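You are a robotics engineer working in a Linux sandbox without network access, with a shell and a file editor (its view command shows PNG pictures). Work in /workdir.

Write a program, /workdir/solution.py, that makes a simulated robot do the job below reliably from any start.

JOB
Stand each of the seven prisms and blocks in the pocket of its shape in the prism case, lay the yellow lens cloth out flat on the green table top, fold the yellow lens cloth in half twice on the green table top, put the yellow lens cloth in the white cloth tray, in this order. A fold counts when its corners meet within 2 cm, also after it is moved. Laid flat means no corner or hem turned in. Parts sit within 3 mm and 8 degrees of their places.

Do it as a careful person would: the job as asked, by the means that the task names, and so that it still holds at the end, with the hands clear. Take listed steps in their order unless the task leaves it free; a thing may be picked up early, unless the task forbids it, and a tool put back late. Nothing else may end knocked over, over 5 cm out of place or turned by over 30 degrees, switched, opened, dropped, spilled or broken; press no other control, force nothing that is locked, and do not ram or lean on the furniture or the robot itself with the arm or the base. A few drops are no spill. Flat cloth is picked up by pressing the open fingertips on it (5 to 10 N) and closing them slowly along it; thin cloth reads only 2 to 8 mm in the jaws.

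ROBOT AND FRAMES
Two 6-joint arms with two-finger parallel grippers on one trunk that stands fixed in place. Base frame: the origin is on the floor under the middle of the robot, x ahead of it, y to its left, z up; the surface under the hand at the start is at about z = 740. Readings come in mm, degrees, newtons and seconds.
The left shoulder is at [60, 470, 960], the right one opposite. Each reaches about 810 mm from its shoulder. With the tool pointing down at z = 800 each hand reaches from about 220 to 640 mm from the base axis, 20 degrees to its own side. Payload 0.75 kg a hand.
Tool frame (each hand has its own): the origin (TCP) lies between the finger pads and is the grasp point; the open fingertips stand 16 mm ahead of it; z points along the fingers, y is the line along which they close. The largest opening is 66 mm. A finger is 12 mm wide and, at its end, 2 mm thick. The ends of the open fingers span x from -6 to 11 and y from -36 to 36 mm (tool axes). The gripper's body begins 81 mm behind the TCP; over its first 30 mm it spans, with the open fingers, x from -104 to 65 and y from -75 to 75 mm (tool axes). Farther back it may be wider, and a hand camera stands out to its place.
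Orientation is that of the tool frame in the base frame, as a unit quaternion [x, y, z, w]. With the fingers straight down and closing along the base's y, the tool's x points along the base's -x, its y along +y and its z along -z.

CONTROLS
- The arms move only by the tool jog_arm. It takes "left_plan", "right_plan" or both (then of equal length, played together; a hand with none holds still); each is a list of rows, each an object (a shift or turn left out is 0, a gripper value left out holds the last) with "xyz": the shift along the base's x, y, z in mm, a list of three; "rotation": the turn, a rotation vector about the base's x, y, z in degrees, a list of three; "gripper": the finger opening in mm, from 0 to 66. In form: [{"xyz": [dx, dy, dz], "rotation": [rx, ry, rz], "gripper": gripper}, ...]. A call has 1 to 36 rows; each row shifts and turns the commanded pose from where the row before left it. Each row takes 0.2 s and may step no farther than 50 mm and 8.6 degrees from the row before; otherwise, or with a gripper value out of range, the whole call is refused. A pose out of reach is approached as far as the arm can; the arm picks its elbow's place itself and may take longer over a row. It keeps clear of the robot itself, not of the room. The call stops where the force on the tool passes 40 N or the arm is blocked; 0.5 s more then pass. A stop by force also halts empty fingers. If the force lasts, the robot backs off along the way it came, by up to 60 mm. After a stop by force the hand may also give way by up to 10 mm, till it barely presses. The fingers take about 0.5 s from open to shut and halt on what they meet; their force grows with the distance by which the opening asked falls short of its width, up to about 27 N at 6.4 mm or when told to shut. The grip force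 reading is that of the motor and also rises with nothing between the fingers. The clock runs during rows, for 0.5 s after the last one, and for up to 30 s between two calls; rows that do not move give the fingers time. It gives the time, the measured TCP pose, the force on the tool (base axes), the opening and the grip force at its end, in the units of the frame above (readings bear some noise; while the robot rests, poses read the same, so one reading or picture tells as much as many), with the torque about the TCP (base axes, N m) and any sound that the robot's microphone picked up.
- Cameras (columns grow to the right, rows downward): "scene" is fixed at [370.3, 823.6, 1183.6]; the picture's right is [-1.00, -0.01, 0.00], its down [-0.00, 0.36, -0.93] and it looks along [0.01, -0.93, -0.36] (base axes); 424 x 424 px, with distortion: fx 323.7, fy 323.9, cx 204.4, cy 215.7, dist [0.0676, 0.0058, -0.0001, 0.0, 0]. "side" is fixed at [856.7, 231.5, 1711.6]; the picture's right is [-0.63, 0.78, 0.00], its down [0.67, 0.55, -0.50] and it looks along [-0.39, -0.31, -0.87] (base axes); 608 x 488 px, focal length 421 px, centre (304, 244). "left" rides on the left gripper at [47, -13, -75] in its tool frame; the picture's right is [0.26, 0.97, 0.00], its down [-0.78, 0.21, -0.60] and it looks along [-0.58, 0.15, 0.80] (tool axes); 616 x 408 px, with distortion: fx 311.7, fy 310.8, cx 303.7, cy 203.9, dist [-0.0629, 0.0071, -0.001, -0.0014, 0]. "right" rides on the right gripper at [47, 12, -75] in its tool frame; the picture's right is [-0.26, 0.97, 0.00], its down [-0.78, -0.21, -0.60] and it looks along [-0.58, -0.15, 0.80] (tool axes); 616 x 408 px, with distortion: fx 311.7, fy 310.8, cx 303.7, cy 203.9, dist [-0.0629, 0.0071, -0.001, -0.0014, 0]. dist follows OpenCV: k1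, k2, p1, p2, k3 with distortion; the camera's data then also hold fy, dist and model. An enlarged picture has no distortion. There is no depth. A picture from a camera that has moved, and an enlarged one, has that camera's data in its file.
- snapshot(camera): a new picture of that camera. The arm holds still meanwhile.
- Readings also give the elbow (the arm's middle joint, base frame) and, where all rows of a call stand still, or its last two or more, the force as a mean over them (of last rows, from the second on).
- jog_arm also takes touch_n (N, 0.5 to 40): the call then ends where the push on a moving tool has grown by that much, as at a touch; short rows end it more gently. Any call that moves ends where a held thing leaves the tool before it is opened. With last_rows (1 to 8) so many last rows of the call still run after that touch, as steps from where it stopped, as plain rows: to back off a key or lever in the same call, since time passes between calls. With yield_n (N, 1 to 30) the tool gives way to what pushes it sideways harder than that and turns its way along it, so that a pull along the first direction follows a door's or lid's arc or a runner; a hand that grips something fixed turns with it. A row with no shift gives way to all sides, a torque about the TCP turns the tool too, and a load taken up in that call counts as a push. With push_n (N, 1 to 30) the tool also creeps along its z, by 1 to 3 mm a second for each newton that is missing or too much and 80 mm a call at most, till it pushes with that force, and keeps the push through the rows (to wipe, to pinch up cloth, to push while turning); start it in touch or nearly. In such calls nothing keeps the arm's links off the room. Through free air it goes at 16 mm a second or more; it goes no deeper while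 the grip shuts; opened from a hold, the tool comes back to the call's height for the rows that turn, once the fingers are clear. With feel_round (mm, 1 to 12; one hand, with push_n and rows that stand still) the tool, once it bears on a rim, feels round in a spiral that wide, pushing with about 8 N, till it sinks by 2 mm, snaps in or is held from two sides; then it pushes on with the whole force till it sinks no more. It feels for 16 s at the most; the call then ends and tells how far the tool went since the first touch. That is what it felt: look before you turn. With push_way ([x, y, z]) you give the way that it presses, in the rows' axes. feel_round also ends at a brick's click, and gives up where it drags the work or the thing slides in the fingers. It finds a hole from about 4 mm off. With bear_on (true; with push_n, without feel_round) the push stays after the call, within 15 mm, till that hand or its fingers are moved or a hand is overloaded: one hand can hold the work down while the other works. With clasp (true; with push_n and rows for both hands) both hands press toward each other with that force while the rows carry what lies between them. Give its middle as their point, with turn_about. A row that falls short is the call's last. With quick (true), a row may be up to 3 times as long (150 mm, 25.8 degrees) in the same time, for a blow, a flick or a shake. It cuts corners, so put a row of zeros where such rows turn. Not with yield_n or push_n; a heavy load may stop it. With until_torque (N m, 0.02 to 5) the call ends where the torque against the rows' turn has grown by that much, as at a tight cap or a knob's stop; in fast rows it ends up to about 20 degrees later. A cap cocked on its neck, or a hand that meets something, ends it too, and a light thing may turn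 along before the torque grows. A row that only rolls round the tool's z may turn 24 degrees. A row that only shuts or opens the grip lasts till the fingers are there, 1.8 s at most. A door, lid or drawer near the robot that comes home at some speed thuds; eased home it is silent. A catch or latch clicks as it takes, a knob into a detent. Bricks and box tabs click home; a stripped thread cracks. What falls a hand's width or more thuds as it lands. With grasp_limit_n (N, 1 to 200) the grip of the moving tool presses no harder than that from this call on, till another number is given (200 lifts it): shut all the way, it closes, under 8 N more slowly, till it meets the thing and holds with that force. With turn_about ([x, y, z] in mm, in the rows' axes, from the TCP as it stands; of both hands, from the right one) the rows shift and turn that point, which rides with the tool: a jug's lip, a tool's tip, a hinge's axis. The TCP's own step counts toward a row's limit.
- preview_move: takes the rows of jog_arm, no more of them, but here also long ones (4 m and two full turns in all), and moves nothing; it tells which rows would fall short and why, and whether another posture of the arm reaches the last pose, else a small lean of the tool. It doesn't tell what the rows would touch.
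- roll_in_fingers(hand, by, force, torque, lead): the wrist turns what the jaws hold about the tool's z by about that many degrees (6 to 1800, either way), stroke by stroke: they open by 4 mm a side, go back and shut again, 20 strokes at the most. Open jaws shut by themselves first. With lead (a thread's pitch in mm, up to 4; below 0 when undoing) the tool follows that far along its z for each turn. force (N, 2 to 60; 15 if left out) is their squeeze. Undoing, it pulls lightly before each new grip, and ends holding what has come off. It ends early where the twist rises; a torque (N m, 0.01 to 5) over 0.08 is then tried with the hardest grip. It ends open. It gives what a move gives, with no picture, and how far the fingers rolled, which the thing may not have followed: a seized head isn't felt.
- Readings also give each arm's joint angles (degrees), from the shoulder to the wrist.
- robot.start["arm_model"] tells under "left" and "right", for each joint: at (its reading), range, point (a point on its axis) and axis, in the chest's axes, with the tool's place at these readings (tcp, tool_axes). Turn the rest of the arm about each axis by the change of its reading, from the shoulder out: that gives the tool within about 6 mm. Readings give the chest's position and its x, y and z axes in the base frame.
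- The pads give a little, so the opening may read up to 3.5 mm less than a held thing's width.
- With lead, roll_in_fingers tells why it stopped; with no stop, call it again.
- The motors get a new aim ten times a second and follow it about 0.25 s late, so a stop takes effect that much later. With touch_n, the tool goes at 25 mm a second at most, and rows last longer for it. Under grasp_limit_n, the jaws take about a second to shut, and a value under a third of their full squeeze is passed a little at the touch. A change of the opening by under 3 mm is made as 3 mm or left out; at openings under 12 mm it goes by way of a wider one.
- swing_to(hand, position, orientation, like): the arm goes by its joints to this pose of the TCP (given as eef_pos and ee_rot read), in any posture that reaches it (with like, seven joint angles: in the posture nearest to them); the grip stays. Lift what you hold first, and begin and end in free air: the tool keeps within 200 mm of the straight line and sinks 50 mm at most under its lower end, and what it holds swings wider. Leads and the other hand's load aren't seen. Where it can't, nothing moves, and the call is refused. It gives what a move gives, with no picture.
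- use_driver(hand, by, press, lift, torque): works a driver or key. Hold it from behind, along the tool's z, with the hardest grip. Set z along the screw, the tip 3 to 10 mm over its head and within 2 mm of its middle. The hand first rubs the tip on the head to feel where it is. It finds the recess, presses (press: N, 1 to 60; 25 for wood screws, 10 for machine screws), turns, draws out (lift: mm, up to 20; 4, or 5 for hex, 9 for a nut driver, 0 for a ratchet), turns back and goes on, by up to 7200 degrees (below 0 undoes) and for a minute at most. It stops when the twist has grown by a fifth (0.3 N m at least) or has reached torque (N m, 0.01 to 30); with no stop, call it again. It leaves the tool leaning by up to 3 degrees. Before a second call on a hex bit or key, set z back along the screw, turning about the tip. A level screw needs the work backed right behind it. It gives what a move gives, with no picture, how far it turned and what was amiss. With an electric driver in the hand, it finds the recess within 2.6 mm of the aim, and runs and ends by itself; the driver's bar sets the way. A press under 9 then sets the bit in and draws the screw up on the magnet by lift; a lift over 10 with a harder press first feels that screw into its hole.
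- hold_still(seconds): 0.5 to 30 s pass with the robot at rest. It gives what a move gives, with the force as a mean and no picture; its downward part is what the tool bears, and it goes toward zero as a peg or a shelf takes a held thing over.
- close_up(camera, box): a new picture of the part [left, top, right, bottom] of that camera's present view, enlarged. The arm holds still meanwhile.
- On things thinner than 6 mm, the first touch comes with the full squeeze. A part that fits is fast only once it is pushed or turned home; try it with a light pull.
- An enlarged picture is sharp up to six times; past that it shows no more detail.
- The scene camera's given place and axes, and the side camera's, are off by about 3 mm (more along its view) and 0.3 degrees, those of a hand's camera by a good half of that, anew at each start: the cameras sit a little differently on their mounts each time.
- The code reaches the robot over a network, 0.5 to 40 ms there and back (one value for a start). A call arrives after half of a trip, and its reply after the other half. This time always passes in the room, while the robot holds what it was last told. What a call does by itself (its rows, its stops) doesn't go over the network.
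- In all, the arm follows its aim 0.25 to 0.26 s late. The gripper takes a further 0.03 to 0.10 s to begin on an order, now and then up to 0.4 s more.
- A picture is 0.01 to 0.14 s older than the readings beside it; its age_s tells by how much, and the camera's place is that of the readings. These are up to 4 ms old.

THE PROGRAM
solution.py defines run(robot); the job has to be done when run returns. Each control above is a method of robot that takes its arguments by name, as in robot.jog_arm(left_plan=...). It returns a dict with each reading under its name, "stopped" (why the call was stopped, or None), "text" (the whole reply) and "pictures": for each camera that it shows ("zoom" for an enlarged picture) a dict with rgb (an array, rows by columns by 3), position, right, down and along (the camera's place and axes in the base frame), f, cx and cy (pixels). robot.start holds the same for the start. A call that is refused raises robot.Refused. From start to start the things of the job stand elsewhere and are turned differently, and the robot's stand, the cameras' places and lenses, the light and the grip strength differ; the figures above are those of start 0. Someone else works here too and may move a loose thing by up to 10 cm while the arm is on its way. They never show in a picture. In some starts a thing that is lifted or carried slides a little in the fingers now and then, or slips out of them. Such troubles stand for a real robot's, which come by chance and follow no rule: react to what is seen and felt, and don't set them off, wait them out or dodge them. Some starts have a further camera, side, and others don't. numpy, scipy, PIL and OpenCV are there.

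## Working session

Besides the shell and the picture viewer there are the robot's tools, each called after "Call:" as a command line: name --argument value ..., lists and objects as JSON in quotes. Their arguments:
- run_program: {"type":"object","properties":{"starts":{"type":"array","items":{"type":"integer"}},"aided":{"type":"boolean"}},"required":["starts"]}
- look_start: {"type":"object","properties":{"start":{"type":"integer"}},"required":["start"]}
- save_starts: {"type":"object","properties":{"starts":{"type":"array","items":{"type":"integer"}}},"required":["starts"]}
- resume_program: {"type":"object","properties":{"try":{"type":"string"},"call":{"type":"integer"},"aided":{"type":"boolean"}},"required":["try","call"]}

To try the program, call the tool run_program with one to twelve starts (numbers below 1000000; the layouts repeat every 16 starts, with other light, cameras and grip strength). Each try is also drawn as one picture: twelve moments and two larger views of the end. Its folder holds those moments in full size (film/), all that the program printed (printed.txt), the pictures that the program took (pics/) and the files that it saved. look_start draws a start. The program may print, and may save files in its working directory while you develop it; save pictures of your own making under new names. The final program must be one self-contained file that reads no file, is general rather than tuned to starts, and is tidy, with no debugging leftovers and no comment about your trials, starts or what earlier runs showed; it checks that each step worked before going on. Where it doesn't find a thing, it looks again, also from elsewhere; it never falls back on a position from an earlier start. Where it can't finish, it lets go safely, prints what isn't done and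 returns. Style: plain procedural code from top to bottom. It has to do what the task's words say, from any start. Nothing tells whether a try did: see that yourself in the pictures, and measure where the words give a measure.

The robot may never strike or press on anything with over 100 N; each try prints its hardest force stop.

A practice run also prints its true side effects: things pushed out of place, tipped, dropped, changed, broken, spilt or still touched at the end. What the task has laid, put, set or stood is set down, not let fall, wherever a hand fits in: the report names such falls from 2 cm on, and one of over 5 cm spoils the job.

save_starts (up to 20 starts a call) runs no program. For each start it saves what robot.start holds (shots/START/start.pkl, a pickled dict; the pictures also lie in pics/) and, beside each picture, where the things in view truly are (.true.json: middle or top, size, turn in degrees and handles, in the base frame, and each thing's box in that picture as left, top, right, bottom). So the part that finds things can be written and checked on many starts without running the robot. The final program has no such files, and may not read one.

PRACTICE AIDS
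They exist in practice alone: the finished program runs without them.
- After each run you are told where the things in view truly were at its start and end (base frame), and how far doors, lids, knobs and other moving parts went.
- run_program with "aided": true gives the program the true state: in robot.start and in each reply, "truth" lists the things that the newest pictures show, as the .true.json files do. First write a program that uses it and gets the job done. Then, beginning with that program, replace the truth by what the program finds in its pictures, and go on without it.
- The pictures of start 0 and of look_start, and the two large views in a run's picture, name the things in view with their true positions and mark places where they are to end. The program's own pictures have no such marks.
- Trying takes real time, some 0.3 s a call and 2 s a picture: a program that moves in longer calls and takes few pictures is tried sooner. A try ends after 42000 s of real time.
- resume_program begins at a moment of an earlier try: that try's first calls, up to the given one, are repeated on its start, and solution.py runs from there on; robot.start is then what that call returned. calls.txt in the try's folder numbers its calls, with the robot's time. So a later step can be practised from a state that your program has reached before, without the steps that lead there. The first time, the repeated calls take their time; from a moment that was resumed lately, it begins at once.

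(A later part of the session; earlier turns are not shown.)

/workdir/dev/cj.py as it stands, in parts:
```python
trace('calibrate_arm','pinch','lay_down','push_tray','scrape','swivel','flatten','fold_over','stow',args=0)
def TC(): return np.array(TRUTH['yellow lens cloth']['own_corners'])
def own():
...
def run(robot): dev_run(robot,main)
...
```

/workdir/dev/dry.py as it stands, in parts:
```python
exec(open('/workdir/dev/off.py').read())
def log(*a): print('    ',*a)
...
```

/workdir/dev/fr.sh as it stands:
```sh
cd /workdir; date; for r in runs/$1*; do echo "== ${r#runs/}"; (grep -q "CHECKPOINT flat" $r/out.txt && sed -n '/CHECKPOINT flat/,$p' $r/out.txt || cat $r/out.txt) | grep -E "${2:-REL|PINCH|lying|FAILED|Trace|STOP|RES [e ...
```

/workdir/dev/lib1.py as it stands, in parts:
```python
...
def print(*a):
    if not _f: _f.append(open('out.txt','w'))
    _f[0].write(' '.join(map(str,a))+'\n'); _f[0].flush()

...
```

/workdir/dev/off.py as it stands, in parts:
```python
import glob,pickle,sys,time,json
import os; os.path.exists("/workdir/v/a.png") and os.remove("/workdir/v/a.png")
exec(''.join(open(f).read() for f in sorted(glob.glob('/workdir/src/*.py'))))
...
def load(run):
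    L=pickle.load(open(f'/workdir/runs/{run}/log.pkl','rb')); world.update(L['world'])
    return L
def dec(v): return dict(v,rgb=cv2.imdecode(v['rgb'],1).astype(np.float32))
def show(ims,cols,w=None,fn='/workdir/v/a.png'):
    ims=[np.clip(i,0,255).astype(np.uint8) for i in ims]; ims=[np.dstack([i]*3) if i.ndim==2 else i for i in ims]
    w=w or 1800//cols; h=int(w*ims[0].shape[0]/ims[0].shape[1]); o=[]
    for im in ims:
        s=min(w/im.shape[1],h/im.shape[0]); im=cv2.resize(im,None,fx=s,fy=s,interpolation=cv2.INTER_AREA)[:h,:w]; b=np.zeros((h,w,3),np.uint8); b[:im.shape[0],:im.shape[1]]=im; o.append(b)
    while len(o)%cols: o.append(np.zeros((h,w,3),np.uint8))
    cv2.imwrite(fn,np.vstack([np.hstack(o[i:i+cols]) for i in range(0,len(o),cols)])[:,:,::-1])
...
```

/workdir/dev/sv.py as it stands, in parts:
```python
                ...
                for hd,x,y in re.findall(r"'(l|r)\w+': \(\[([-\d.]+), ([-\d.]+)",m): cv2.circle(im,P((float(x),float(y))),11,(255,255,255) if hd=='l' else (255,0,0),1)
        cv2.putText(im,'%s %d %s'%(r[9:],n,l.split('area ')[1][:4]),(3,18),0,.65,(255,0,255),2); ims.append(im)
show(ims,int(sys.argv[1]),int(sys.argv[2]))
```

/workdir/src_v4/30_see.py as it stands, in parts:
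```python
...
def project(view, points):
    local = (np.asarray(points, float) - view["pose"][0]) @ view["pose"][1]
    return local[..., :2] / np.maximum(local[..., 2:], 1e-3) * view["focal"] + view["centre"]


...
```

Call:
run_program --starts '[32,33,34,35,37,38,39,40,41,42,46,47]' --aided true

```text
start 32: the program ran to its end; ended at 894 s after 468 calls; force stops 0; side effects: optics tray was pushed out of place; picture: runs/102_start32/film.png
truly, at the start (base frame, mm): prism case middle [592.0, 110.0, 749.0], turned -123.0 degrees; triangular prism middle [319.0, 67.0, 759.0], turned 80.0 degrees; half round block middle [307.0, 275.0, 761.0], turned -98.0 degrees; right angle prism middle [370.0, 285.0, 761.0], turned -80.0 degrees; oblong block middle [303.0, 195.0, 761.0], turned -10.0 degrees; round rod lens middle [398.0, 50.0, 753.0], turned 7.0 degrees; splitter cube middle [365.0, 228.0, 761.0], turned -70.0 degrees; trapezoid prism middle [421.0, 179.0, 755.0], turned -93.0 degrees; yellow lens cloth middle [595.0, -417.0, 765.0], its own corners [[605.0, -320.0, 741.0], [604.0, -425.0, 740.0], [601.0, -554.0, 741.0], [546.0, -415.0, 761.0]], 20% lying open; green table top top [635.0, 150.0, 740.0], turned -90.0 degrees; white cloth tray inside top [376.0, -453.0, 743.0], turned -86.0 degrees; black pad middle [335.0, 200.0, 743.0], turned -90.0 degrees; white cloth tray middle [376.0, -453.0, 752.0], turned -86.0 degrees
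truly, at the end (base frame, mm): prism case middle [592.0, 110.0, 749.0], turned -123.0 degrees; triangular prism middle [319.0, 67.0, 759.0], turned 80.0 degrees; half round block middle [307.0, 275.0, 761.0], turned -98.0 degrees; right angle prism middle [370.0, 285.0, 761.0], turned -80.0 degrees; oblong block middle [303.0, 195.0, 761.0], turned -10.0 degrees; round rod lens middle [416.0, 53.0, 753.0], turned -173.0 degrees; splitter cube middle [365.0, 228.0, 761.0], turned -70.0 degrees; trapezoid prism middle [421.0, 179.0, 755.0], turned -93.0 degrees; yellow lens cloth middle [482.0, -122.0, 746.0], its own corners [[383.0, -261.0, 748.0], [617.0, -161.0, 755.0], [420.0, -171.0, 741.0], [363.0, 27.0, 748.0]], 61% lying open; green table top top [635.0, 150.0, 740.0], turned -90.0 degrees; white cloth tray inside top [388.0, -608.0, 743.0], turned -84.0 degrees; black pad middle [335.0, 200.0, 743.0], turned -90.0 degrees; blue t-shirt middle [587.0, 722.0, 784.0], its own corners (two of the hem, then the upper outer ends) [[493.0, 714.0, 743.0], [598.0, 741.0, 742.0], [507.0, 593.0, 752.0], [518.0, 782.0, 741.0]], the middle of its top edge [698.0, 690.0, 745.0], 12% lying open
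the first fold

start 33: the program ran to its end; ended at 354 s after 194 calls; force stops 0; side effects: optics tray was pushed out of place; picture: runs/102_start33/film.png
truly, at the start (base frame, mm): prism case middle [589.0, 359.0, 749.0], turned -54.0 degrees; triangular prism middle [312.0, 317.0, 761.0], turned -65.0 degrees; half round block middle [307.0, 475.0, 761.0], turned -98.0 degrees; right angle prism middle [387.0, 527.0, 761.0], turned 12.0 degrees; oblong block middle [303.0, 395.0, 761.0], turned -10.0 degrees; round rod lens middle [398.0, 250.0, 755.0], turned 97.0 degrees; splitter cube middle [365.0, 428.0, 761.0], turned -70.0 degrees; trapezoid prism middle [383.0, 337.0, 761.0], turned 130.0 degrees; yellow lens cloth middle [562.0, -253.0, 755.0], its own corners [[566.0, -176.0, 741.0], [595.0, -231.0, 742.0], [619.0, -382.0, 741.0], [512.0, -257.0, 745.0]], 23% lying open; green table top top [635.0, 350.0, 740.0], turned -90.0 degrees; white cloth tray inside top [383.0, -244.0, 743.0], turned -106.0 degrees; white cloth tray middle [383.0, -244.0, 752.0], turned -106.0 degrees; black pad middle [335.0, 400.0, 743.0], turned -90.0 degrees
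truly, at the end (base frame, mm): prism case middle [589.0, 359.0, 749.0], turned -54.0 degrees; triangular prism middle [312.0, 317.0, 761.0], turned -65.0 degrees; half round block middle [307.0, 475.0, 761.0], turned -98.0 degrees; right angle prism middle [387.0, 527.0, 761.0], turned 12.0 degrees; oblong block middle [303.0, 395.0, 761.0], turned -10.0 degrees; round rod lens middle [398.0, 250.0, 755.0], turned 97.0 degrees; splitter cube middle [365.0, 428.0, 761.0], turned -70.0 degrees; trapezoid prism middle [383.0, 337.0, 761.0], turned 130.0 degrees; yellow lens cloth middle [423.0, 2.0, 742.0], its own corners [[569.0, -66.0, 741.0], [569.0, -52.0, 742.0], [283.0, -79.0, 745.0], [279.0, -71.0, 743.0]], 52% lying open; green table top top [635.0, 350.0, 740.0], turned -90.0 degrees; white cloth tray inside top [363.0, -431.0, 743.0], turned -108.0 degrees
the second fold

start 34: the program ran to its end; ended at 592 s after 338 calls; force stops 0; side effects: none; picture: runs/102_start34/film.png
truly, at the start (base frame, mm): prism case middle [595.0, 148.0, 749.0], turned 59.0 degrees; triangular prism middle [310.0, 96.0, 761.0], turned 166.0 degrees; half round block middle [312.0, 303.0, 761.0], turned 87.0 degrees; right angle prism middle [392.0, 304.0, 761.0], turned 145.0 degrees; oblong block middle [308.0, 196.0, 761.0], turned -10.0 degrees; round rod lens middle [400.0, 104.0, 761.0], turned -106.0 degrees; splitter cube middle [359.0, 234.0, 761.0], turned 96.0 degrees; trapezoid prism middle [388.0, 161.0, 761.0], turned 113.0 degrees; yellow lens cloth middle [555.0, -416.0, 763.0], its own corners [[520.0, -325.0, 741.0], [560.0, -422.0, 740.0], [642.0, -512.0, 741.0], [488.0, -449.0, 762.0]], 21% lying open; green table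 top top [635.0, 150.0, 740.0], turned -90.0 degrees; white cloth tray inside top [369.0, -392.0, 743.0], turned -79.0 degrees; white cloth tray middle [369.0, -392.0, 752.0], turned -79.0 degrees; black pad middle [340.0, 201.0, 743.0], turned -90.0 degrees
truly, at the end (base frame, mm): prism case middle [595.0, 148.0, 749.0], turned 59.0 degrees; triangular prism middle [310.0, 96.0, 761.0], turned 166.0 degrees; half round block middle [312.0, 303.0, 761.0], turned 87.0 degrees; right angle prism middle [392.0, 304.0, 761.0], turned 145.0 degrees; oblong block middle [308.0, 196.0, 761.0], turned -10.0 degrees; round rod lens middle [400.0, 104.0, 761.0], turned -106.0 degrees; splitter cube middle [359.0, 234.0, 761.0], turned 96.0 degrees; trapezoid prism middle [388.0, 161.0, 761.0], turned 113.0 degrees; yellow lens cloth middle [367.0, -409.0, 748.0], its own corners [[448.0, -451.0, 756.0], [450.0, -441.0, 748.0], [446.0, -448.0, 761.0], [439.0, -454.0, 751.0]], 26% lying open; green table top top [635.0, 150.0, 740.0], turned -90.0 degrees; white cloth tray inside top [368.0, -384.0, 743.0], turned -79.0 degrees; black pad middle [340.0, 201.0, 743.0], turned -90.0 degrees; white cloth tray middle [368.0, -384.0, 752.0], turned -79.0 degrees; blue t-shirt middle [587.0, 723.0, 784.0], its own corners (two of the hem, then the upper outer ends) [[493.0, 714.0, 743.0], [597.0, 741.0, 742.0], [506.0, 594.0, 752.0], [518.0, 782.0, 741.0]], the middle of its top edge [697.0, 690.0, 745.0], 12% lying open
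None

start 35: the program ran to its end; ended at 560 s after 302 calls; force stops 0; side effects: optics tray was pushed out of place; picture: runs/102_start35/film.png
truly, at the start (base frame, mm): prism case middle [593.0, 361.0, 749.0], turned 171.0 degrees; triangular prism middle [308.0, 332.0, 761.0], turned -164.0 degrees; half round block middle [307.0, 475.0, 761.0], turned -98.0 degrees; right angle prism middle [384.0, 513.0, 761.0], turned -52.0 degrees; oblong block middle [303.0, 395.0, 761.0], turned -10.0 degrees; round rod lens middle [385.0, 339.0, 761.0], turned 2.0 degrees; splitter cube middle [365.0, 428.0, 761.0], turned -70.0 degrees; trapezoid prism middle [410.0, 398.0, 757.0], turned -96.0 degrees; yellow lens cloth middle [576.0, -271.0, 758.0], its own corners [[520.0, -188.0, 741.0], [578.0, -225.0, 741.0], [642.0, -384.0, 741.0], [526.0, -318.0, 741.0]], 24% lying open; green table top top [635.0, 350.0, 740.0], turned -90.0 degrees; white cloth tray inside top [384.0, -163.0, 743.0], turned -104.0 degrees; white cloth tray middle [384.0, -163.0, 752.0], turned -104.0 degrees; black pad middle [335.0, 400.0, 743.0], turned -90.0 degrees
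truly, at the end (base frame, mm): prism case middle [593.0, 361.0, 749.0], turned 171.0 degrees; triangular prism middle [308.0, 332.0, 761.0], turned -164.0 degrees; half round block middle [307.0, 475.0, 761.0], turned -98.0 degrees; right angle prism middle [384.0, 513.0, 761.0], turned -52.0 degrees; oblong block middle [303.0, 395.0, 761.0], turned -10.0 degrees; round rod lens middle [385.0, 339.0, 761.0], turned 2.0 degrees; splitter cube middle [365.0, 428.0, 761.0], turned -70.0 degrees; trapezoid prism middle [410.0, 398.0, 757.0], turned -96.0 degrees; yellow lens cloth middle [431.0, 1.0, 742.0], its own corners [[575.0, -53.0, 741.0], [562.0, -66.0, 747.0], [287.0, -85.0, 743.0], [287.0, -57.0, 741.0]], 55% lying open; green table top top [635.0, 350.0, 740.0], turned -90.0 degrees; white cloth tray inside top [364.0, -424.0, 743.0], turned -104.0 degrees; black pad middle [335.0, 400.0, 743.0], turned -90.0 degrees; white cloth tray middle [364.0, -424.0, 752.0], turned -104.0 degrees
the second fold

start 37: the program ran to its end; ended at 743 s after 394 calls; force stops 0; side effects: optics tray was pushed out of place; picture: runs/102_start37/film.png
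truly, at the start (base frame, mm): prism case middle [575.0, 342.0, 749.0], turned 96.0 degrees; triangular prism middle [302.0, 299.0, 761.0], turned -60.0 degrees; half round block middle [307.0, 475.0, 761.0], turned -98.0 degrees; right angle prism middle [348.0, 543.0, 758.0], turned 105.0 degrees; oblong block middle [300.0, 366.0, 761.0], turned -161.0 degrees; round rod lens middle [375.0, 251.0, 753.0], turned -180.0 degrees; splitter cube middle [413.0, 430.0, 758.0], turned -81.0 degrees; trapezoid prism middle [366.0, 344.0, 761.0], turned -5.0 degrees; yellow lens cloth middle [595.0, -212.0, 760.0], its own corners [[570.0, -127.0, 741.0], [598.0, -208.0, 740.0], [661.0, -331.0, 741.0], [571.0, -242.0, 765.0]], 19% lying open; green table top top [635.0, 350.0, 740.0], turned -90.0 degrees; white cloth tray inside top [394.0, -195.0, 743.0], turned -98.0 degrees; black pad middle [335.0, 400.0, 743.0], turned -90.0 degrees; white cloth tray middle [394.0, -195.0, 752.0], turned -98.0 degrees
truly, at the end (base frame, mm): prism case middle [575.0, 342.0, 749.0], turned 96.0 degrees; triangular prism middle [302.0, 299.0, 761.0], turned -60.0 degrees; half round block middle [307.0, 475.0, 761.0], turned -98.0 degrees; right angle prism middle [348.0, 543.0, 758.0], turned 105.0 degrees; oblong block middle [300.0, 366.0, 761.0], turned -161.0 degrees; round rod lens middle [375.0, 251.0, 753.0], turned -180.0 degrees; splitter cube middle [413.0, 430.0, 758.0], turned -81.0 degrees; trapezoid prism middle [366.0, 344.0, 761.0], turned -5.0 degrees; yellow lens cloth middle [495.0, 9.0, 743.0], its own corners [[578.0, -26.0, 747.0], [575.0, -12.0, 742.0], [587.0, -23.0, 751.0], [578.0, -26.0, 741.0]], 26% lying open; green table top top [635.0, 350.0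, 740.0], turned -90.0 degrees; white cloth tray inside top [382.0, -435.0, 743.0], turned -99.0 degrees; black pad middle [335.0, 400.0, 743.0], turned -90.0 degrees; white cloth tray middle [382.0, -435.0, 752.0], turned -99.0 degrees
putting the cloth in the tray

start 38: the program ran to its end; ended at 444 s after 233 calls; force stops 0; side effects: optics tray was pushed out of place; picture: runs/102_start38/film.png
truly, at the start (base frame, mm): prism case middle [563.0, 422.0, 749.0], turned 102.0 degrees; triangular prism middle [301.0, 303.0, 761.0], turned -25.0 degrees; half round block middle [306.0, 475.0, 761.0], turned -98.0 degrees; right angle prism middle [384.0, 506.0, 761.0], turned -7.0 degrees; oblong block middle [303.0, 395.0, 761.0], turned -10.0 degrees; round rod lens middle [394.0, 251.0, 755.0], turned 120.0 degrees; splitter cube middle [365.0, 428.0, 761.0], turned -70.0 degrees; trapezoid prism middle [387.0, 361.0, 761.0], turned -44.0 degrees; yellow lens cloth middle [612.0, -292.0, 757.0], its own corners [[560.0, -193.0, 741.0], [637.0, -259.0, 741.0], [694.0, -429.0, 741.0], [574.0, -267.0, 763.0]], 22% lying open; green table top top [635.0, 350.0, 740.0], turned -90.0 degrees; white cloth tray inside top [380.0, -208.0, 743.0], turned -76.0 degrees; white cloth tray middle [380.0, -208.0, 752.0], turned -76.0 degrees; black pad middle [335.0, 400.0, 743.0], turned -90.0 degrees
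truly, at the end (base frame, mm): prism case middle [563.0, 422.0, 749.0], turned 102.0 degrees; triangular prism middle [301.0, 303.0, 761.0], turned -25.0 degrees; half round block middle [306.0, 475.0, 761.0], turned -98.0 degrees; right angle prism middle [384.0, 506.0, 761.0], turned -7.0 degrees; oblong block middle [303.0, 395.0, 761.0], turned -10.0 degrees; round rod lens middle [394.0, 251.0, 755.0], turned 120.0 degrees; splitter cube middle [365.0, 428.0, 761.0], turned -70.0 degrees; trapezoid prism middle [387.0, 361.0, 761.0], turned -44.0 degrees; yellow lens cloth middle [432.0, 7.0, 742.0], its own corners [[295.0, -85.0, 741.0], [294.0, -60.0, 741.0], [587.0, -33.0, 741.0], [578.0, -54.0, 750.0]], 53% lying open; green table top top [635.0, 350.0, 740.0], turned -90.0 degrees; white cloth tray inside top [401.0, -424.0, 743.0], turned -76.0 degrees; black pad middle [335.0, 400.0, 743.0], turned -90.0 degrees; white cloth tray middle [401.0, -424.0, 752.0], turned -76.0 degrees
the second fold

start 39: the program ran to its end; ended at 649 s after 350 calls; force stops 0; side effects: optics tray was pushed out of place; picture: runs/102_start39/film.png
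truly, at the start (base frame, mm): prism case middle [563.0, 272.0, 749.0], turned 98.0 degrees; triangular prism middle [318.0, 314.0, 761.0], turned -59.0 degrees; half round block middle [296.0, 469.0, 761.0], turned -92.0 degrees; right angle prism middle [358.0, 486.0, 761.0], turned -74.0 degrees; oblong block middle [300.0, 374.0, 761.0], turned -44.0 degrees; round rod lens middle [384.0, 281.0, 761.0], turned 101.0 degrees; splitter cube middle [359.0, 429.0, 761.0], turned -64.0 degrees; trapezoid prism middle [365.0, 367.0, 761.0], turned -96.0 degrees; yellow lens cloth middle [584.0, -218.0, 763.0], its own corners [[542.0, -127.0, 741.0], [592.0, -215.0, 740.0], [653.0, -335.0, 741.0], [535.0, -246.0, 741.0]], 20% lying open; green table top top [635.0, 350.0, 740.0], turned -90.0 degrees; white cloth tray inside top [376.0, -202.0, 743.0], turned -100.0 degrees; black pad middle [332.0, 398.0, 743.0], turned -84.0 degrees; white cloth tray middle [376.0, -202.0, 752.0], turned -100.0 degrees
truly, at the end (base frame, mm): prism case middle [563.0, 272.0, 749.0], turned 98.0 degrees; triangular prism middle [318.0, 314.0, 761.0], turned -59.0 degrees; half round block middle [296.0, 469.0, 761.0], turned -92.0 degrees; right angle prism middle [358.0, 486.0, 761.0], turned -74.0 degrees; oblong block middle [300.0, 374.0, 761.0], turned -44.0 degrees; round rod lens middle [384.0, 281.0, 761.0], turned 101.0 degrees; splitter cube middle [359.0, 429.0, 761.0], turned -64.0 degrees; trapezoid prism middle [365.0, 367.0, 761.0], turned -96.0 degrees; yellow lens cloth middle [470.0, -63.0, 746.0], its own corners [[558.0, -135.0, 748.0], [534.0, -112.0, 750.0], [506.0, -140.0, 741.0], [497.0, -145.0, 741.0]], 27% lying open; green table top top [635.0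, 350.0, 740.0], turned -90.0 degrees; white cloth tray inside top [361.0, -502.0, 743.0], turned -100.0 degrees
the second fold

start 40: the program ran to its end; ended at 463 s after 242 calls; force stops 0; side effects: optics tray was pushed out of place; picture: runs/102_start40/film.png
truly, at the start (base frame, mm): prism case middle [551.0, 357.0, 749.0], turned 96.0 degrees; triangular prism middle [317.0, 320.0, 761.0], turned -65.0 degrees; half round block middle [310.0, 477.0, 761.0], turned -98.0 degrees; right angle prism middle [403.0, 532.0, 760.0], turned 130.0 degrees; oblong block middle [307.0, 398.0, 761.0], turned -10.0 degrees; round rod lens middle [372.0, 311.0, 761.0], turned -90.0 degrees; splitter cube middle [373.0, 450.0, 761.0], turned 51.0 degrees; trapezoid prism middle [385.0, 394.0, 761.0], turned -141.0 degrees; yellow lens cloth middle [597.0, -279.0, 757.0], its own corners [[603.0, -200.0, 741.0], [621.0, -272.0, 741.0], [589.0, -413.0, 742.0], [564.0, -297.0, 766.0]], 19% lying open; green table top top [635.0, 350.0, 740.0], turned -90.0 degrees; white cloth tray inside top [393.0, -221.0, 743.0], turned -102.0 degrees; black pad middle [339.0, 403.0, 743.0], turned -90.0 degrees; white cloth tray middle [393.0, -221.0, 752.0], turned -102.0 degrees
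truly, at the end (base frame, mm): prism case middle [551.0, 357.0, 749.0], turned 96.0 degrees; triangular prism middle [317.0, 320.0, 761.0], turned -65.0 degrees; half round block middle [310.0, 477.0, 761.0], turned -98.0 degrees; right angle prism middle [403.0, 532.0, 760.0], turned 130.0 degrees; oblong block middle [307.0, 398.0, 761.0], turned -10.0 degrees; round rod lens middle [372.0, 311.0, 761.0], turned -90.0 degrees; splitter cube middle [373.0, 450.0, 761.0], turned 51.0 degrees; trapezoid prism middle [385.0, 394.0, 761.0], turned -141.0 degrees; yellow lens cloth middle [423.0, 7.0, 743.0], its own corners [[563.0, -61.0, 741.0], [563.0, -61.0, 744.0], [283.0, -60.0, 751.0], [280.0, -59.0, 741.0]], 48% lying open; green table top top [635.0, 350.0, 740.0], turned -90.0 degrees; white cloth tray inside top [375.0, -423.0, 743.0], turned -104.0 degrees; black pad middle [339.0, 403.0, 743.0], turned -90.0 degrees; white cloth tray middle [375.0, -423.0, 752.0], turned -104.0 degrees
the second fold

start 41: the program ran to its end; ended at 996 s after 547 calls; force stops 0; side effects: optics tray was pushed out of place; picture: runs/102_start41/film.png
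truly, at the start (base frame, mm): prism case middle [569.0, 392.0, 749.0], turned -59.0 degrees; triangular prism middle [315.0, 281.0, 761.0], turned 114.0 degrees; half round block middle [309.0, 476.0, 761.0], turned -99.0 degrees; right angle prism middle [373.0, 485.0, 761.0], turned -81.0 degrees; oblong block middle [304.0, 396.0, 761.0], turned -11.0 degrees; round rod lens middle [386.0, 278.0, 761.0], turned 14.0 degrees; splitter cube middle [367.0, 428.0, 761.0], turned -71.0 degrees; trapezoid prism middle [366.0, 366.0, 761.0], turned -103.0 degrees; yellow lens cloth middle [656.0, -263.0, 757.0], its own corners [[602.0, -205.0, 741.0], [672.0, -231.0, 741.0], [726.0, -388.0, 741.0], [670.0, -214.0, 746.0]], 20% lying open; green table top top [635.0, 350.0, 740.0], turned -90.0 degrees; white cloth tray inside top [387.0, -147.0, 743.0], turned -72.0 degrees; white cloth tray middle [387.0, -147.0, 752.0], turned -72.0 degrees; black pad middle [337.0, 400.0, 743.0], turned -91.0 degrees
truly, at the end (base frame, mm): prism case middle [569.0, 392.0, 749.0], turned -59.0 degrees; triangular prism middle [315.0, 281.0, 761.0], turned 114.0 degrees; half round block middle [309.0, 476.0, 761.0], turned -99.0 degrees; right angle prism middle [373.0, 485.0, 761.0], turned -81.0 degrees; oblong block middle [304.0, 396.0, 761.0], turned -11.0 degrees; round rod lens middle [386.0, 278.0, 761.0], turned 14.0 degrees; splitter cube middle [367.0, 428.0, 761.0], turned -71.0 degrees; trapezoid prism middle [366.0, 366.0, 761.0], turned -103.0 degrees; yellow lens cloth middle [495.0, 29.0, 743.0], its own corners [[548.0, -39.0, 744.0], [569.0, -36.0, 749.0], [571.0, -33.0, 747.0], [547.0, -35.0, 742.0]], 28% lying open; green table top top [635.0, 350.0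, 740.0], turned -90.0 degrees; white cloth tray inside top [433.0, -438.0, 743.0], turned -66.0 degrees; black pad middle [337.0, 400.0, 743.0], turned -91.0 degrees; white cloth tray middle [433.0, -438.0, 752.0], turned -66.0 degrees
putting the cloth in the tray

start 42: the program ran to its end; ended at 681 s after 360 calls; force stops 0; side effects: optics tray was pushed out of place; picture: runs/102_start42/film.png
truly, at the start (base frame, mm): prism case middle [564.0, 441.0, 749.0], turned -11.0 degrees; triangular prism middle [309.0, 318.0, 761.0], turned -66.0 degrees; half round block middle [307.0, 475.0, 761.0], turned -99.0 degrees; right angle prism middle [371.0, 484.0, 761.0], turned -81.0 degrees; oblong block middle [302.0, 396.0, 761.0], turned -11.0 degrees; round rod lens middle [354.0, 380.0, 761.0], turned -103.0 degrees; splitter cube middle [364.0, 427.0, 761.0], turned -71.0 degrees; trapezoid prism middle [489.0, 299.0, 755.0], turned -176.0 degrees; yellow lens cloth middle [583.0, -275.0, 758.0], its own corners [[530.0, -202.0, 741.0], [605.0, -255.0, 740.0], [648.0, -397.0, 741.0], [555.0, -252.0, 778.0]], 20% lying open; green table top top [635.0, 350.0, 740.0], turned -90.0 degrees; white cloth tray inside top [370.0, -211.0, 743.0], turned -83.0 degrees; white cloth tray middle [370.0, -211.0, 752.0], turned -83.0 degrees; black pad middle [334.0, 400.0, 743.0], turned -91.0 degrees
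truly, at the end (base frame, mm): prism case middle [564.0, 441.0, 749.0], turned -11.0 degrees; triangular prism middle [309.0, 318.0, 761.0], turned -66.0 degrees; half round block middle [307.0, 475.0, 761.0], turned -99.0 degrees; right angle prism middle [371.0, 484.0, 761.0], turned -81.0 degrees; oblong block middle [302.0, 396.0, 761.0], turned -11.0 degrees; round rod lens middle [354.0, 380.0, 761.0], turned -103.0 degrees; splitter cube middle [364.0, 427.0, 761.0], turned -71.0 degrees; trapezoid prism middle [489.0, 299.0, 755.0], turned -176.0 degrees; yellow lens cloth middle [371.0, -62.0, 744.0], its own corners [[290.0, 112.0, 763.0], [350.0, -87.0, 741.0], [520.0, -190.0, 744.0], [322.0, -117.0, 741.0]], 47% lying open; green table top top [635.0, 350.0, 740.0], turned -90.0 degrees; white cloth tray inside top [384.0, -412.0, 743.0], turned -83.0 degrees; black pad middle [334.0, 400.0, 743.0], turned -91.0 degrees; white cloth tray middle [384.0, -412.0, 752.0], turned -83.0 degrees
laying the cloth flat

start 46: the program ran to its end; ended at 514 s after 264 calls; force stops 0; side effects: optics tray was pushed out of place; picture: runs/102_start46/film.png
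truly, at the start (base frame, mm): prism case middle [533.0, 256.0, 749.0], turned -65.0 degrees; triangular prism middle [250.0, 103.0, 749.0], turned 161.0 degrees; half round block middle [281.0, 357.0, 761.0], turned -74.0 degrees; right angle prism middle [346.0, 351.0, 761.0], turned -27.0 degrees; oblong block middle [253.0, 245.0, 761.0], turned -10.0 degrees; round rod lens middle [319.0, 104.0, 755.0], turned -153.0 degrees; splitter cube middle [361.0, 260.0, 758.0], turned -177.0 degrees; trapezoid prism middle [332.0, 203.0, 761.0], turned 172.0 degrees; yellow lens cloth middle [538.0, -396.0, 760.0], its own corners [[531.0, -311.0, 741.0], [566.0, -400.0, 744.0], [564.0, -526.0, 741.0], [509.0, -399.0, 760.0]], 19% lying open; green table top top [585.0, 200.0, 740.0], turned -90.0 degrees; white cloth tray inside top [339.0, -387.0, 743.0], turned -101.0 degrees; black pad middle [285.0, 250.0, 743.0], turned -90.0 degrees; white cloth tray middle [339.0, -387.0, 752.0], turned -101.0 degrees
truly, at the end (base frame, mm): prism case middle [533.0, 256.0, 749.0], turned -65.0 degrees; triangular prism middle [250.0, 103.0, 749.0], turned 161.0 degrees; half round block middle [281.0, 357.0, 761.0], turned -74.0 degrees; right angle prism middle [346.0, 351.0, 761.0], turned -27.0 degrees; oblong block middle [253.0, 245.0, 761.0], turned -10.0 degrees; round rod lens middle [319.0, 104.0, 755.0], turned -153.0 degrees; splitter cube middle [361.0, 260.0, 758.0], turned -177.0 degrees; trapezoid prism middle [332.0, 203.0, 761.0], turned 172.0 degrees; yellow lens cloth middle [479.0, -13.0, 746.0], its own corners [[431.0, 98.0, 743.0], [344.0, -66.0, 741.0], [346.0, 27.0, 741.0], [614.0, 83.0, 756.0]], 50% lying open; green table top top [585.0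, 200.0, 740.0], turned -90.0 degrees; white cloth tray inside top [348.0, -537.0, 743.0], turned -101.0 degrees; white cloth tray middle [348.0, -537.0, 752.0], turned -101.0 degrees; black pad middle [285.0, 250.0, 743.0], turned -90.0 degrees
the first fold

start 47: the program ran to its end; ended at 555 s after 293 calls; force stops 0; side effects: optics tray was pushed out of place; picture: runs/102_start47/film.png
truly, at the start (base frame, mm): prism case middle [567.0, 135.0, 749.0], turned 54.0 degrees; triangular prism middle [310.0, 92.0, 761.0], turned -5.0 degrees; half round block middle [298.0, 269.0, 761.0], turned -97.0 degrees; right angle prism middle [362.0, 280.0, 761.0], turned -79.0 degrees; oblong block middle [292.0, 347.0, 751.0], turned -97.0 degrees; round rod lens middle [388.0, 43.0, 753.0], turned 1.0 degrees; splitter cube middle [412.0, 233.0, 752.0], turned 103.0 degrees; trapezoid prism middle [358.0, 161.0, 761.0], turned -101.0 degrees; yellow lens cloth middle [588.0, -404.0, 755.0], its own corners [[531.0, -339.0, 741.0], [600.0, -397.0, 741.0], [668.0, -513.0, 741.0], [558.0, -409.0, 772.0]], 20% lying open; green table top top [635.0, 150.0, 740.0], turned -90.0 degrees; white cloth tray inside top [393.0, -432.0, 743.0], turned -97.0 degrees; black pad middle [328.0, 195.0, 743.0], turned -89.0 degrees; white cloth tray middle [393.0, -432.0, 752.0], turned -97.0 degrees
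truly, at the end (base frame, mm): prism case middle [567.0, 135.0, 749.0], turned 54.0 degrees; triangular prism middle [310.0, 92.0, 761.0], turned -5.0 degrees; half round block middle [298.0, 269.0, 761.0], turned -97.0 degrees; right angle prism middle [362.0, 280.0, 761.0], turned -79.0 degrees; oblong block middle [292.0, 347.0, 751.0], turned -97.0 degrees; round rod lens middle [388.0, 43.0, 753.0], turned 1.0 degrees; splitter cube middle [412.0, 233.0, 752.0], turned 103.0 degrees; trapezoid prism middle [358.0, 161.0, 761.0], turned -101.0 degrees; yellow lens cloth middle [391.0, -134.0, 742.0], its own corners [[540.0, -197.0, 751.0], [261.0, -204.0, 742.0], [260.0, -207.0, 741.0], [541.0, -176.0, 746.0]], 50% lying open; green table top top [635.0, 150.0, 740.0], turned -90.0 degrees; white cloth tray inside top [390.0, -608.0, 743.0], turned -96.0 degrees; black pad middle [328.0, 195.0, 743.0], turned -89.0 degrees; blue t-shirt middle [587.0, 722.0, 784.0], its own corners (two of the hem, then the upper outer ends) [[493.0, 714.0, 743.0], [598.0, 741.0, 742.0], [507.0, 593.0, 752.0], [518.0, 782.0, 741.0]], the middle of its top edge [698.0, 690.0, 745.0], 12% lying open
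the second fold
```

```bash
cd /workdir && dev/fr.sh 102 "REL trod|lying|FAILED|Trace|STOP|RES [es]| fold .*None|verdict False"
```

```text
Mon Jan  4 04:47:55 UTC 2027
== 102_start32
461 FAILED the first fold
468 end max 316
== 102_start33
154 trod |l 0:-18 -3 z0 1:-10 -12 z1 |r 2:+3 -4 z4 3:+6 +0 z4
194 verdict False true 291
194 FAILED the second fold
194 end max 291
== 102_start34
204 trod |l 0:+2 -4 z10 3:+3 -3 z7 |r 1:-5 +1 z11 2:-6 +1 z4
239 lying None
264 trod |l |r 0:+4 -22 z4 1:+10 -58 z0 2:+24 -49 z4 3:+5 -19 z3
283 lying [8 14 0]
310 lying None
329 stowed max 16
329 FAILED None
338 end max 17
== 102_start35
254 trod |l 0:-7 +11 z0 1:-6 +25 z7 |r 2:-30 -26 z6 3:-7 -1 z0
282 lying [28 22 0]
295 FAILED the second fold
302 end max 290
== 102_start37
250 trod |l 0:-10 +8 z7 3:-8 +1 z0 |r 1:-7 -16 z16 2:-12 -14 z2
278 lying None
303 trod |l |r 0:-11 -24 z2 1:-9 -32 z8 2:-11 -37 z8 3:-9 -27 z0
323 lying [18 6 0]
349 lying [12 -4 0]
376 lying [2 0 0]
387 FAILED putting the cloth in the tray
394 end max 19
== 102_start38
186 trod |l 2:-5 -5 z0 3:-14 +10 z9 |r 0:-23 -22 z0 1:+1 -7 z0
214 lying [30 17 0]
226 FAILED the second fold
233 end max 297
== 102_start39
282 trod |l 2:-2 -5 z0 3:-3 -2 z0 |r 0:-6 -9 z2 1:-1 +6 z4
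322 lying None
347 trod |l |r 0:-31 -58 z7 1:+2 -57 z9 2:+2 -18 z0 3:+4 -8 z0
350 verdict False true 62
350 FAILED the second fold
350 end max 62
== 102_start40
195 trod |l 0:-9 +5 z0 1:-12 +2 z3 |r 2:-1 -19 z12 3:+1 +4 z0
223 lying [10 18 0]
235 FAILED the second fold
242 end max 283
== 102_start41
431 trod |l 0:+0 +6 z12 3:-1 +1 z2 |r 1:-3 -3 z14 2:-8 +0 z7
459 lying None
484 trod |l |r 0:-6 +7 z4 1:-20 -7 z0 2:-13 -5 z1 3:-3 +3 z2
503 lying [28 2 0]
529 lying [31 7 0]
547 FAILED putting the cloth in the tray
547 end max 25
== 102_start42
312 STOPPED jog_arm stopped in row 21 (right hand): the held thing left the tool; the commanded pose is now the measured one
360 FAILED laying the cloth flat
360 end max 380
== 102_start46
257 FAILED the first fold
264 end max 309
== 102_start47
240 trod |l 0:-21 +21 z10 3:-8 +5 z3 |r 1:-9 -2 z8 2:-8 +3 z0
274 lying [8 2 0]
286 FAILED the second fold
293 end max 283
```

```bash
cd /workdir && python3 - <<'EOF'
import re,glob
for r in sorted(glob.glob('runs/102*')):
    t=open(r+'/out.txt').read()
    if 'CHECKPOINT flat' not in t: continue
    t=t.split('CHECKPOINT flat')[1].split('CHECKPOINT strip')[0]
    print('==',r[-2:],re.findall(r' fold (\S+)',t))
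    for h in 'lr':
        P=re.findall(r'PINCH %s corner (\d+) off (\S+) lean (\S+) .* k(\d) d(\d+) z(\S+) open (\S+) touch \[ *(\S+)\. +(\S+)\.\] pin \[ *(\S+)\. +(\S+)\.\]'%h,t)
        s=' '.join('%s:%s'%(p[0],p[6][:3]) for p in P)
        if not P: continue
        p=P[-1]; k=p[3]; s+=' L%s d%s z%s t%s,%s p%s,%s'%(p[2],p[4],p[5],*p[7:])
        for tag in ('landed','let go','trod'):
            m=re.search(r'REL %s .*?\|%s([^|\n]*)'%(tag,h),t)
            if not m: continue
            c={a:(int(x),int(y),int(z)) for a,x,y,z in re.findall(r'(\d):(\S+) (\S+) z(\S+)',m.group(1))}
            sg=1 if h=='l' else -1
            s+=' |'+' '.join('%+d,%+d,%d'%(v[0],sg*v[1],v[2]) for v in [c.get(k,(99,99,99))]+[v for a,v in c.items() if a!=k])
        print(h,s)
EOF
```

```text
== 32 ['-41.01']
l 9:1.8 L30 d5 z0 t26,-5 p31,-8
r 9:1.8 L30 d15 z0 t27,4 p27,3
== 33 ['-0.00']
l 9:1.7 L15 d8 z0 t24,-3 p25,-4 |+18,-12,15 -5,-11,3 |+2,-8,23 -6,-11,6 |-18,-3,0 -10,-12,1
r 9:1.7 L15 d3 z1 t27,3 p31,3 |+31,+6,14 +6,+5,5 |+14,+3,3 +5,+6,4 |+6,+0,4 +3,+4,4
== 34 ['-55.84']
l 9:1.5 L15 d6 z0 t26,-7 p25,-9 |+29,+5,3 +3,-1,7 |+33,+13,10 +1,-2,11 |+2,-4,10 +3,-3,7
r 9:1.8 L0 d5 z0 t25,-1 p28,-2 |+26,-1,7 -1,-2,4 |+22,-4,14 -3,-3,3 |-5,-1,11 -6,-1,4
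== 35 ['-0.00']
l 9:1.6 L15 d0 z0 t27,-2 p31,-4 |+26,+2,4 -4,+7,0 |+5,+18,10 -9,+7,2 |-6,+25,7 -7,+11,0
r 9:1.8 L15 d2 z0 t26,5 p23,6 |+24,+9,8 -1,-2,0 |-8,+29,11 +2,-1,0 |-30,+26,6 -7,+1,0
== 37 ['-0.00']
l 9:1.5 L15 d10 z0 t27,-8 p31,-6 |+22,+4,5 -3,+0,1 |+5,+7,8 -2,-1,0 |-10,+8,7 -8,+1,0
r 9:2.1 L15 d5 z3 t26,3 p24,5 |+19,+8,13 -13,+6,3 |+9,+10,11 -13,+9,4 |-7,+16,16 -12,+14,2
== 38 ['-0.00']
l 9:1.8 L15 d3 z0 t25,-7 p23,-6 |+22,+5,7 -9,-1,0 |+0,+13,18 -10,-1,0 |-14,+10,9 -5,-5,0
r 9:1.5 L15 d2 z3 t26,6 p28,8 |+19,+4,26 -2,+7,0 |-19,+18,0 -2,+7,0 |-23,+22,0 +1,+7,0
== 39 ['-0.00']
l 9:1.7 L15 d4 z6 t24,-6 p25,-6 |+19,-4,21 +2,-4,0 |+3,-4,1 +1,-5,0 |-3,-2,0 -2,-5,0
r 9:1.7 L30 d8 z6 t26,5 p23,8 |+29,+3,14 +6,-15,16 |+7,+5,7 +5,-14,16 |-6,+9,2 -1,-6,4
== 40 ['-0.00']
l 9:1.8 L15 d6 z1 t27,-1 p29,-4 |+27,-3,12 +1,-6,6 |+12,-2,9 +1,-5,4 |-12,+2,3 -9,+5,0
r 9:1.8 L15 d3 z0 t25,7 p27,8 |+29,+5,9 -1,+1,0 |+14,+20,17 -1,-1,0 |-1,+19,12 +1,-4,0
== 41 ['-0.00']
l 9:0.0 14:1.6 L15 d2 z5 t33,-3 p33,-2 |+33,+0,10 +2,-2,1 |+18,+5,17 +2,+1,2 |+0,+6,12 -1,+1,2
r 9:1.8 L15 d4 z0 t25,3 p22,3 |+26,+0,2 +1,-5,10 |+28,-4,12 -8,-4,11 |-3,+3,14 -8,+0,7
== 46 ['-54.03']
l 9:2.0 L15 d2 z5 t26,-7 p31,-9
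r 9:1.6 L0 d8 z3 t26,-1 p29,-1
== 47 ['-46.85']
l 9:1.9 L30 d2 z0 t27,-4 p31,-8 |+28,-7,9 +0,+3,4 |-19,+14,14 -12,+5,4 |-21,+21,10 -8,+5,3
r 9:1.9 L0 d4 z8 t27,-1 p29,-2 |+16,+1,16 -6,-4,0 |+6,+6,9 -3,-1,0 |-9,+2,8 -8,-3,0
```

```bash
cd /workdir && cat > dev/fm.py <<'EOF'
# fm.py cols width run:from:to[:cam] ... : film frames of several runs
exec(open('/workdir/dev/off.py').read())
import os; os.path.exists("/workdir/v/a.png") and os.remove("/workdir/v/a.png")
ims=[]
for arg in sys.argv[3:]:
    run,a,b,*cam=arg.split(':'); L=load(run)
    if not a.isdigit(): a=L['ckpt'][a][0]
    if not b.isdigit(): b=L['ckpt'][b][0] if b in L['ckpt'] else 9999
    for v in L['views']:
        if str(v['tag']).startswith('film:') and int(a)<=v['n']<=int(b) and (not cam or v['camera'][0] in cam[0]) and (len(cam)<2 or v['tag'][5:] in cam[1].split(',')):
            d=dec(v); im=d['rgb']; im=np.ascontiguousarray((im*170/np.percentile(im,85)).clip(0,255).astype(np.uint8))
            for k,p in enumerate(v['truth'].get('yellow lens cloth',{}).get('own_corners',[])):
                u=project(d,np.array(p,float))
                if np.abs(u).max()<3000: cv2.circle(im,(int(u[0]),int(u[1])),3,(255,0,0),-1)
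            if im.shape[0]==im.shape[1]: h=len(im); im=np.ascontiguousarray(im[int(.15*h):int(.81*h)])
            cv2.putText(im,'%s %d %s'%(run.split('start')[1],v['n'],v['tag'][5:]),(3,24),0,.9,(255,0,255),2); ims.append(im)
show(ims,int(sys.argv[1]),int(sys.argv[2]))
EOF
python3 dev/fm.py 4 380 102_start35:flat:strip:r 102_start38:flat:strip:r 102_start40:flat:strip:r 102_start34:flat:strip:r "102_start35:flat:strip:s:landed,let go" "102_start38:flat:strip:s:landed,let go"; for s in 32 46; do sed -n '/CHECKPOINT brought1/,$p' runs/102_start$s/out.txt | grep -vE "inspect|SEE" | cut -c1-200 | head -9; done
```

```text
[450 851s] CHECKPOINT brought1 450
[450 851s]  fold -41.01 {'l': (-135, 30, (30, np.float64(0.0)), 12), 'r': (136, 30, (30, np.float64(0.0)), 21)} {'l': 9, 'r': 12}
[458 865s] PINCH l corner 9 off 0 lean 30 ang 90 r 547 k2 d5 z0 open 1.80 touch [26. -5.] pin [31. -8.]
[458 865s] PINCH r corner 9 off 0 lean 30 ang 90 r 238 k1 d15 z0 open 1.80 touch [27.  4.] pin [27.  3.]
[458 865s]   pinch () -> True open 1.8 1.8
[461 870s]   seen {'l': array([ 15., -14.]), 'r': array([ 10., -10.])}
[461 870s]   REL seen  |l 3:+1 +1 z0 |r 0:-9 +5 z0
[461 870s] fold_over () -> False open 1.2 1.8
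[461 870s] RES fold1 max 304 []
[246 472s] CHECKPOINT brought1 246
[246 472s]  fold -54.03 {'l': (-151, 15, (30, np.float64(0.0)), 9), 'r': (133, 0, (30, np.float64(0.0)), 10)} {'l': 7, 'r': 12}
[254 485s] PINCH l corner 9 off -15 lean 15 ang 90 r 498 k3 d2 z5 open 2.00 touch [26. -7.] pin [31. -9.]
[254 485s] PINCH r corner 9 off 0 lean 0 ang 90 r 325 k0 d8 z3 open 1.60 touch [26. -1.] pin [29. -1.]
[254 485s]   pinch () -> True open 2.0 1.6
[257 490s]   seen {'l': array([ 22., -18.]), 'r': array([ 3., -3.])}
[257 490s]   REL seen  |l 2:+2 -7 z13 |r 1:-2 +4 z0
[257 490s] fold_over () -> False open 2.0 1.6
[257 490s] RES fold1 max 297 []
```

View /workdir/v/a.png

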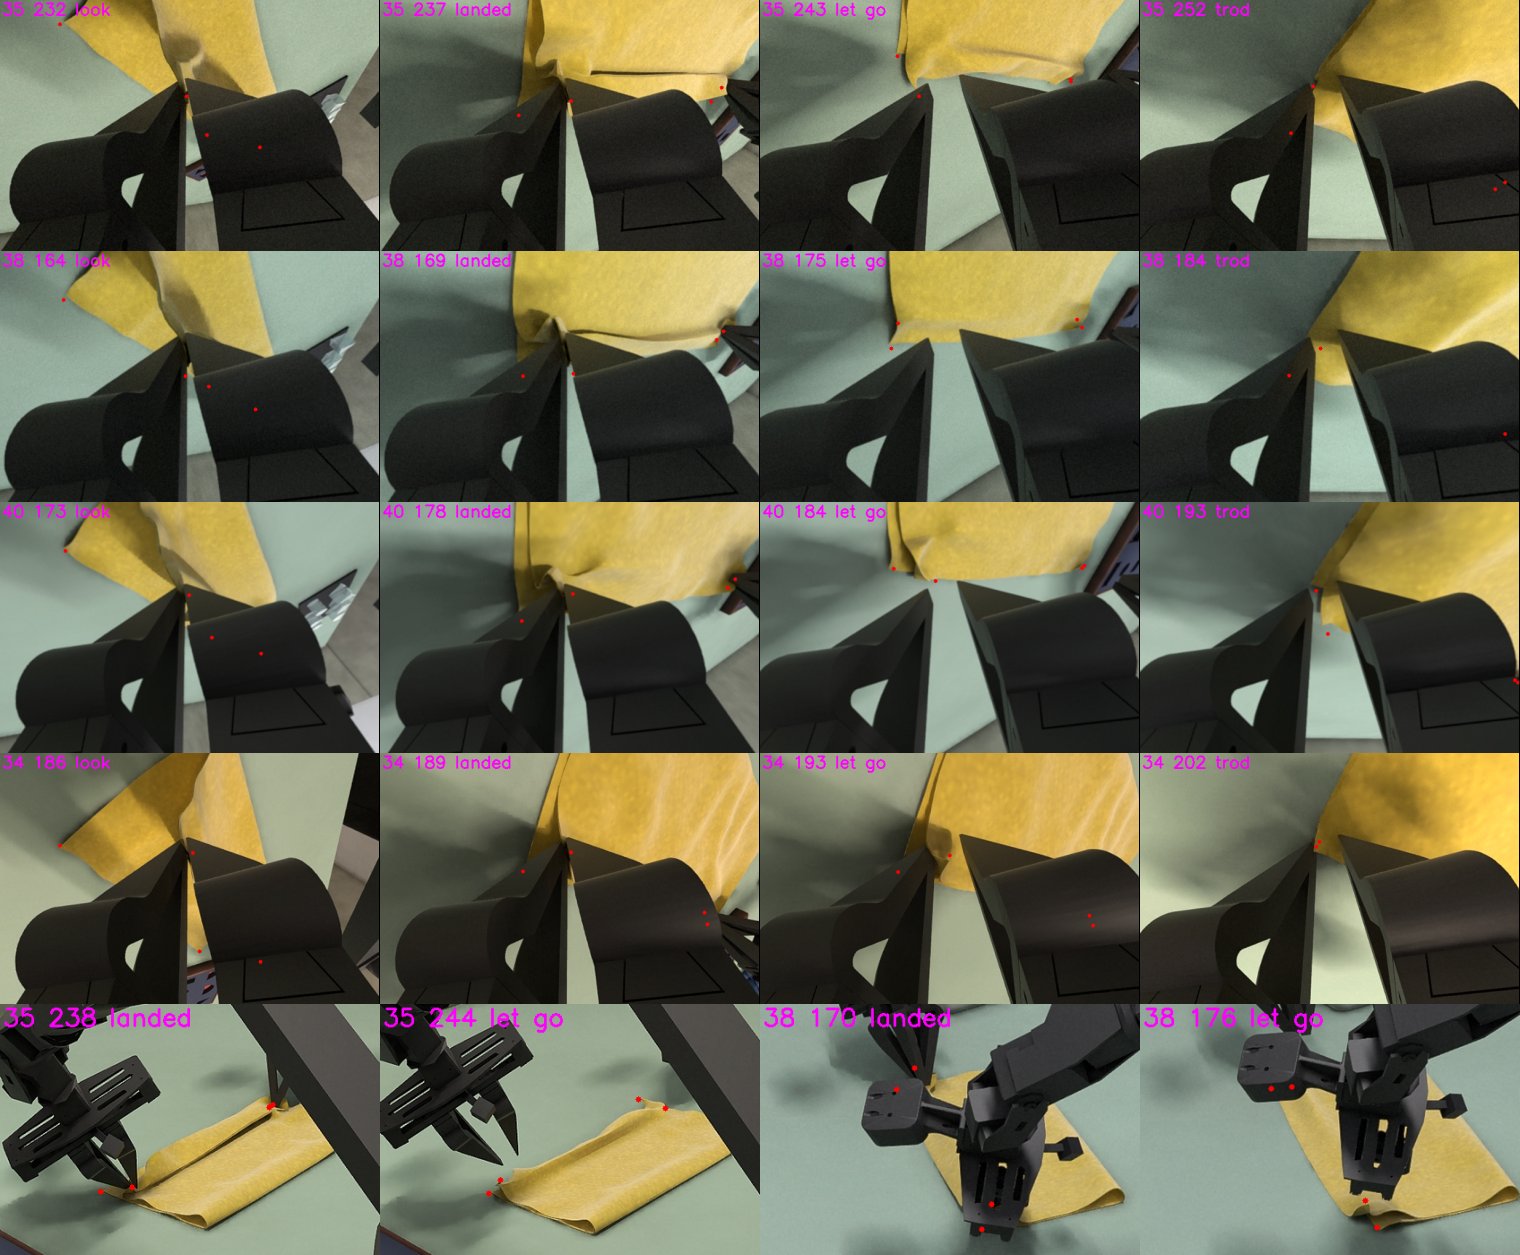

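```bash
cd /workdir && python3 dev/fm.py 5 310 102_start35:strip:x:r:under 102_start38:strip:x:r:under 102_start40:strip:x:r:under 102_start47:strip:x:r:under 102_start37:strip:x:r:under 102_start41:strip:x:r:under 102_start34:strip:x:r:under "102_start34:packet:x:rs:down,let go"; dev/fr.sh 102_start34 "REL|PINCH|lying|RES|probe under" | tail -16;  dev/fr.sh 102_start33 "PINCH|lying|RES|fold_over|pinch" | tail -12
```

```text
264 trod |l |r 0:+4 -22 z4 1:+10 -58 z0 2:+24 -49 z4 3:+5 -19 z3
267 MEASU[140 149 154 146] 17
267 fold2 max 39
272 MEASU[141 150 153 145] 17
279 Prl13 2.6 touch [31 -7] pin [23 -13]
282 probe under [[520,-148,745],[490,-98,781],[493,-94,795],[519,-147,744]] {r: ([491,-100,786],2.4)}
283 lying [8 14 0]
298 MEASU[143 150 145 150] 12
306 Prl13 2.6 touch [30 -7] pin [20 -12]
309 probe under [[483,-116,800],[486,-107,792],[487,-108,809],[480,-121,789]] {r: ([489,-104,786],2.4)}
310 lying None
323 landed |r 0:+28 +13 z26 1:+29 +4 z18 2:+30 +4 z35 3:+28 +20 z15
327 let go |r 0:+2 +11 z15 1:+6 +2 z7 2:+6 +10 z20 3:+8 +19 z9
329 stowed max 16
329 MEASU[144 148 154 151] 12
338 end max 17
179 fold_over () -> False open 66 65.7
182 MEASU[294 138 291 149] 8
182 brought max 291
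185 pinch () -> False open 66 65.7
185 fold_over () -> False open 66 65.7
188 MEASU[294 137 289 149] 7
188 brought max 291
191 pinch () -> False open 66 65.7
191 fold_over () -> False open 66 65.7
194 MEASU[295 136 290 149] 7
194 fold2 max 291
194 end max 291
```

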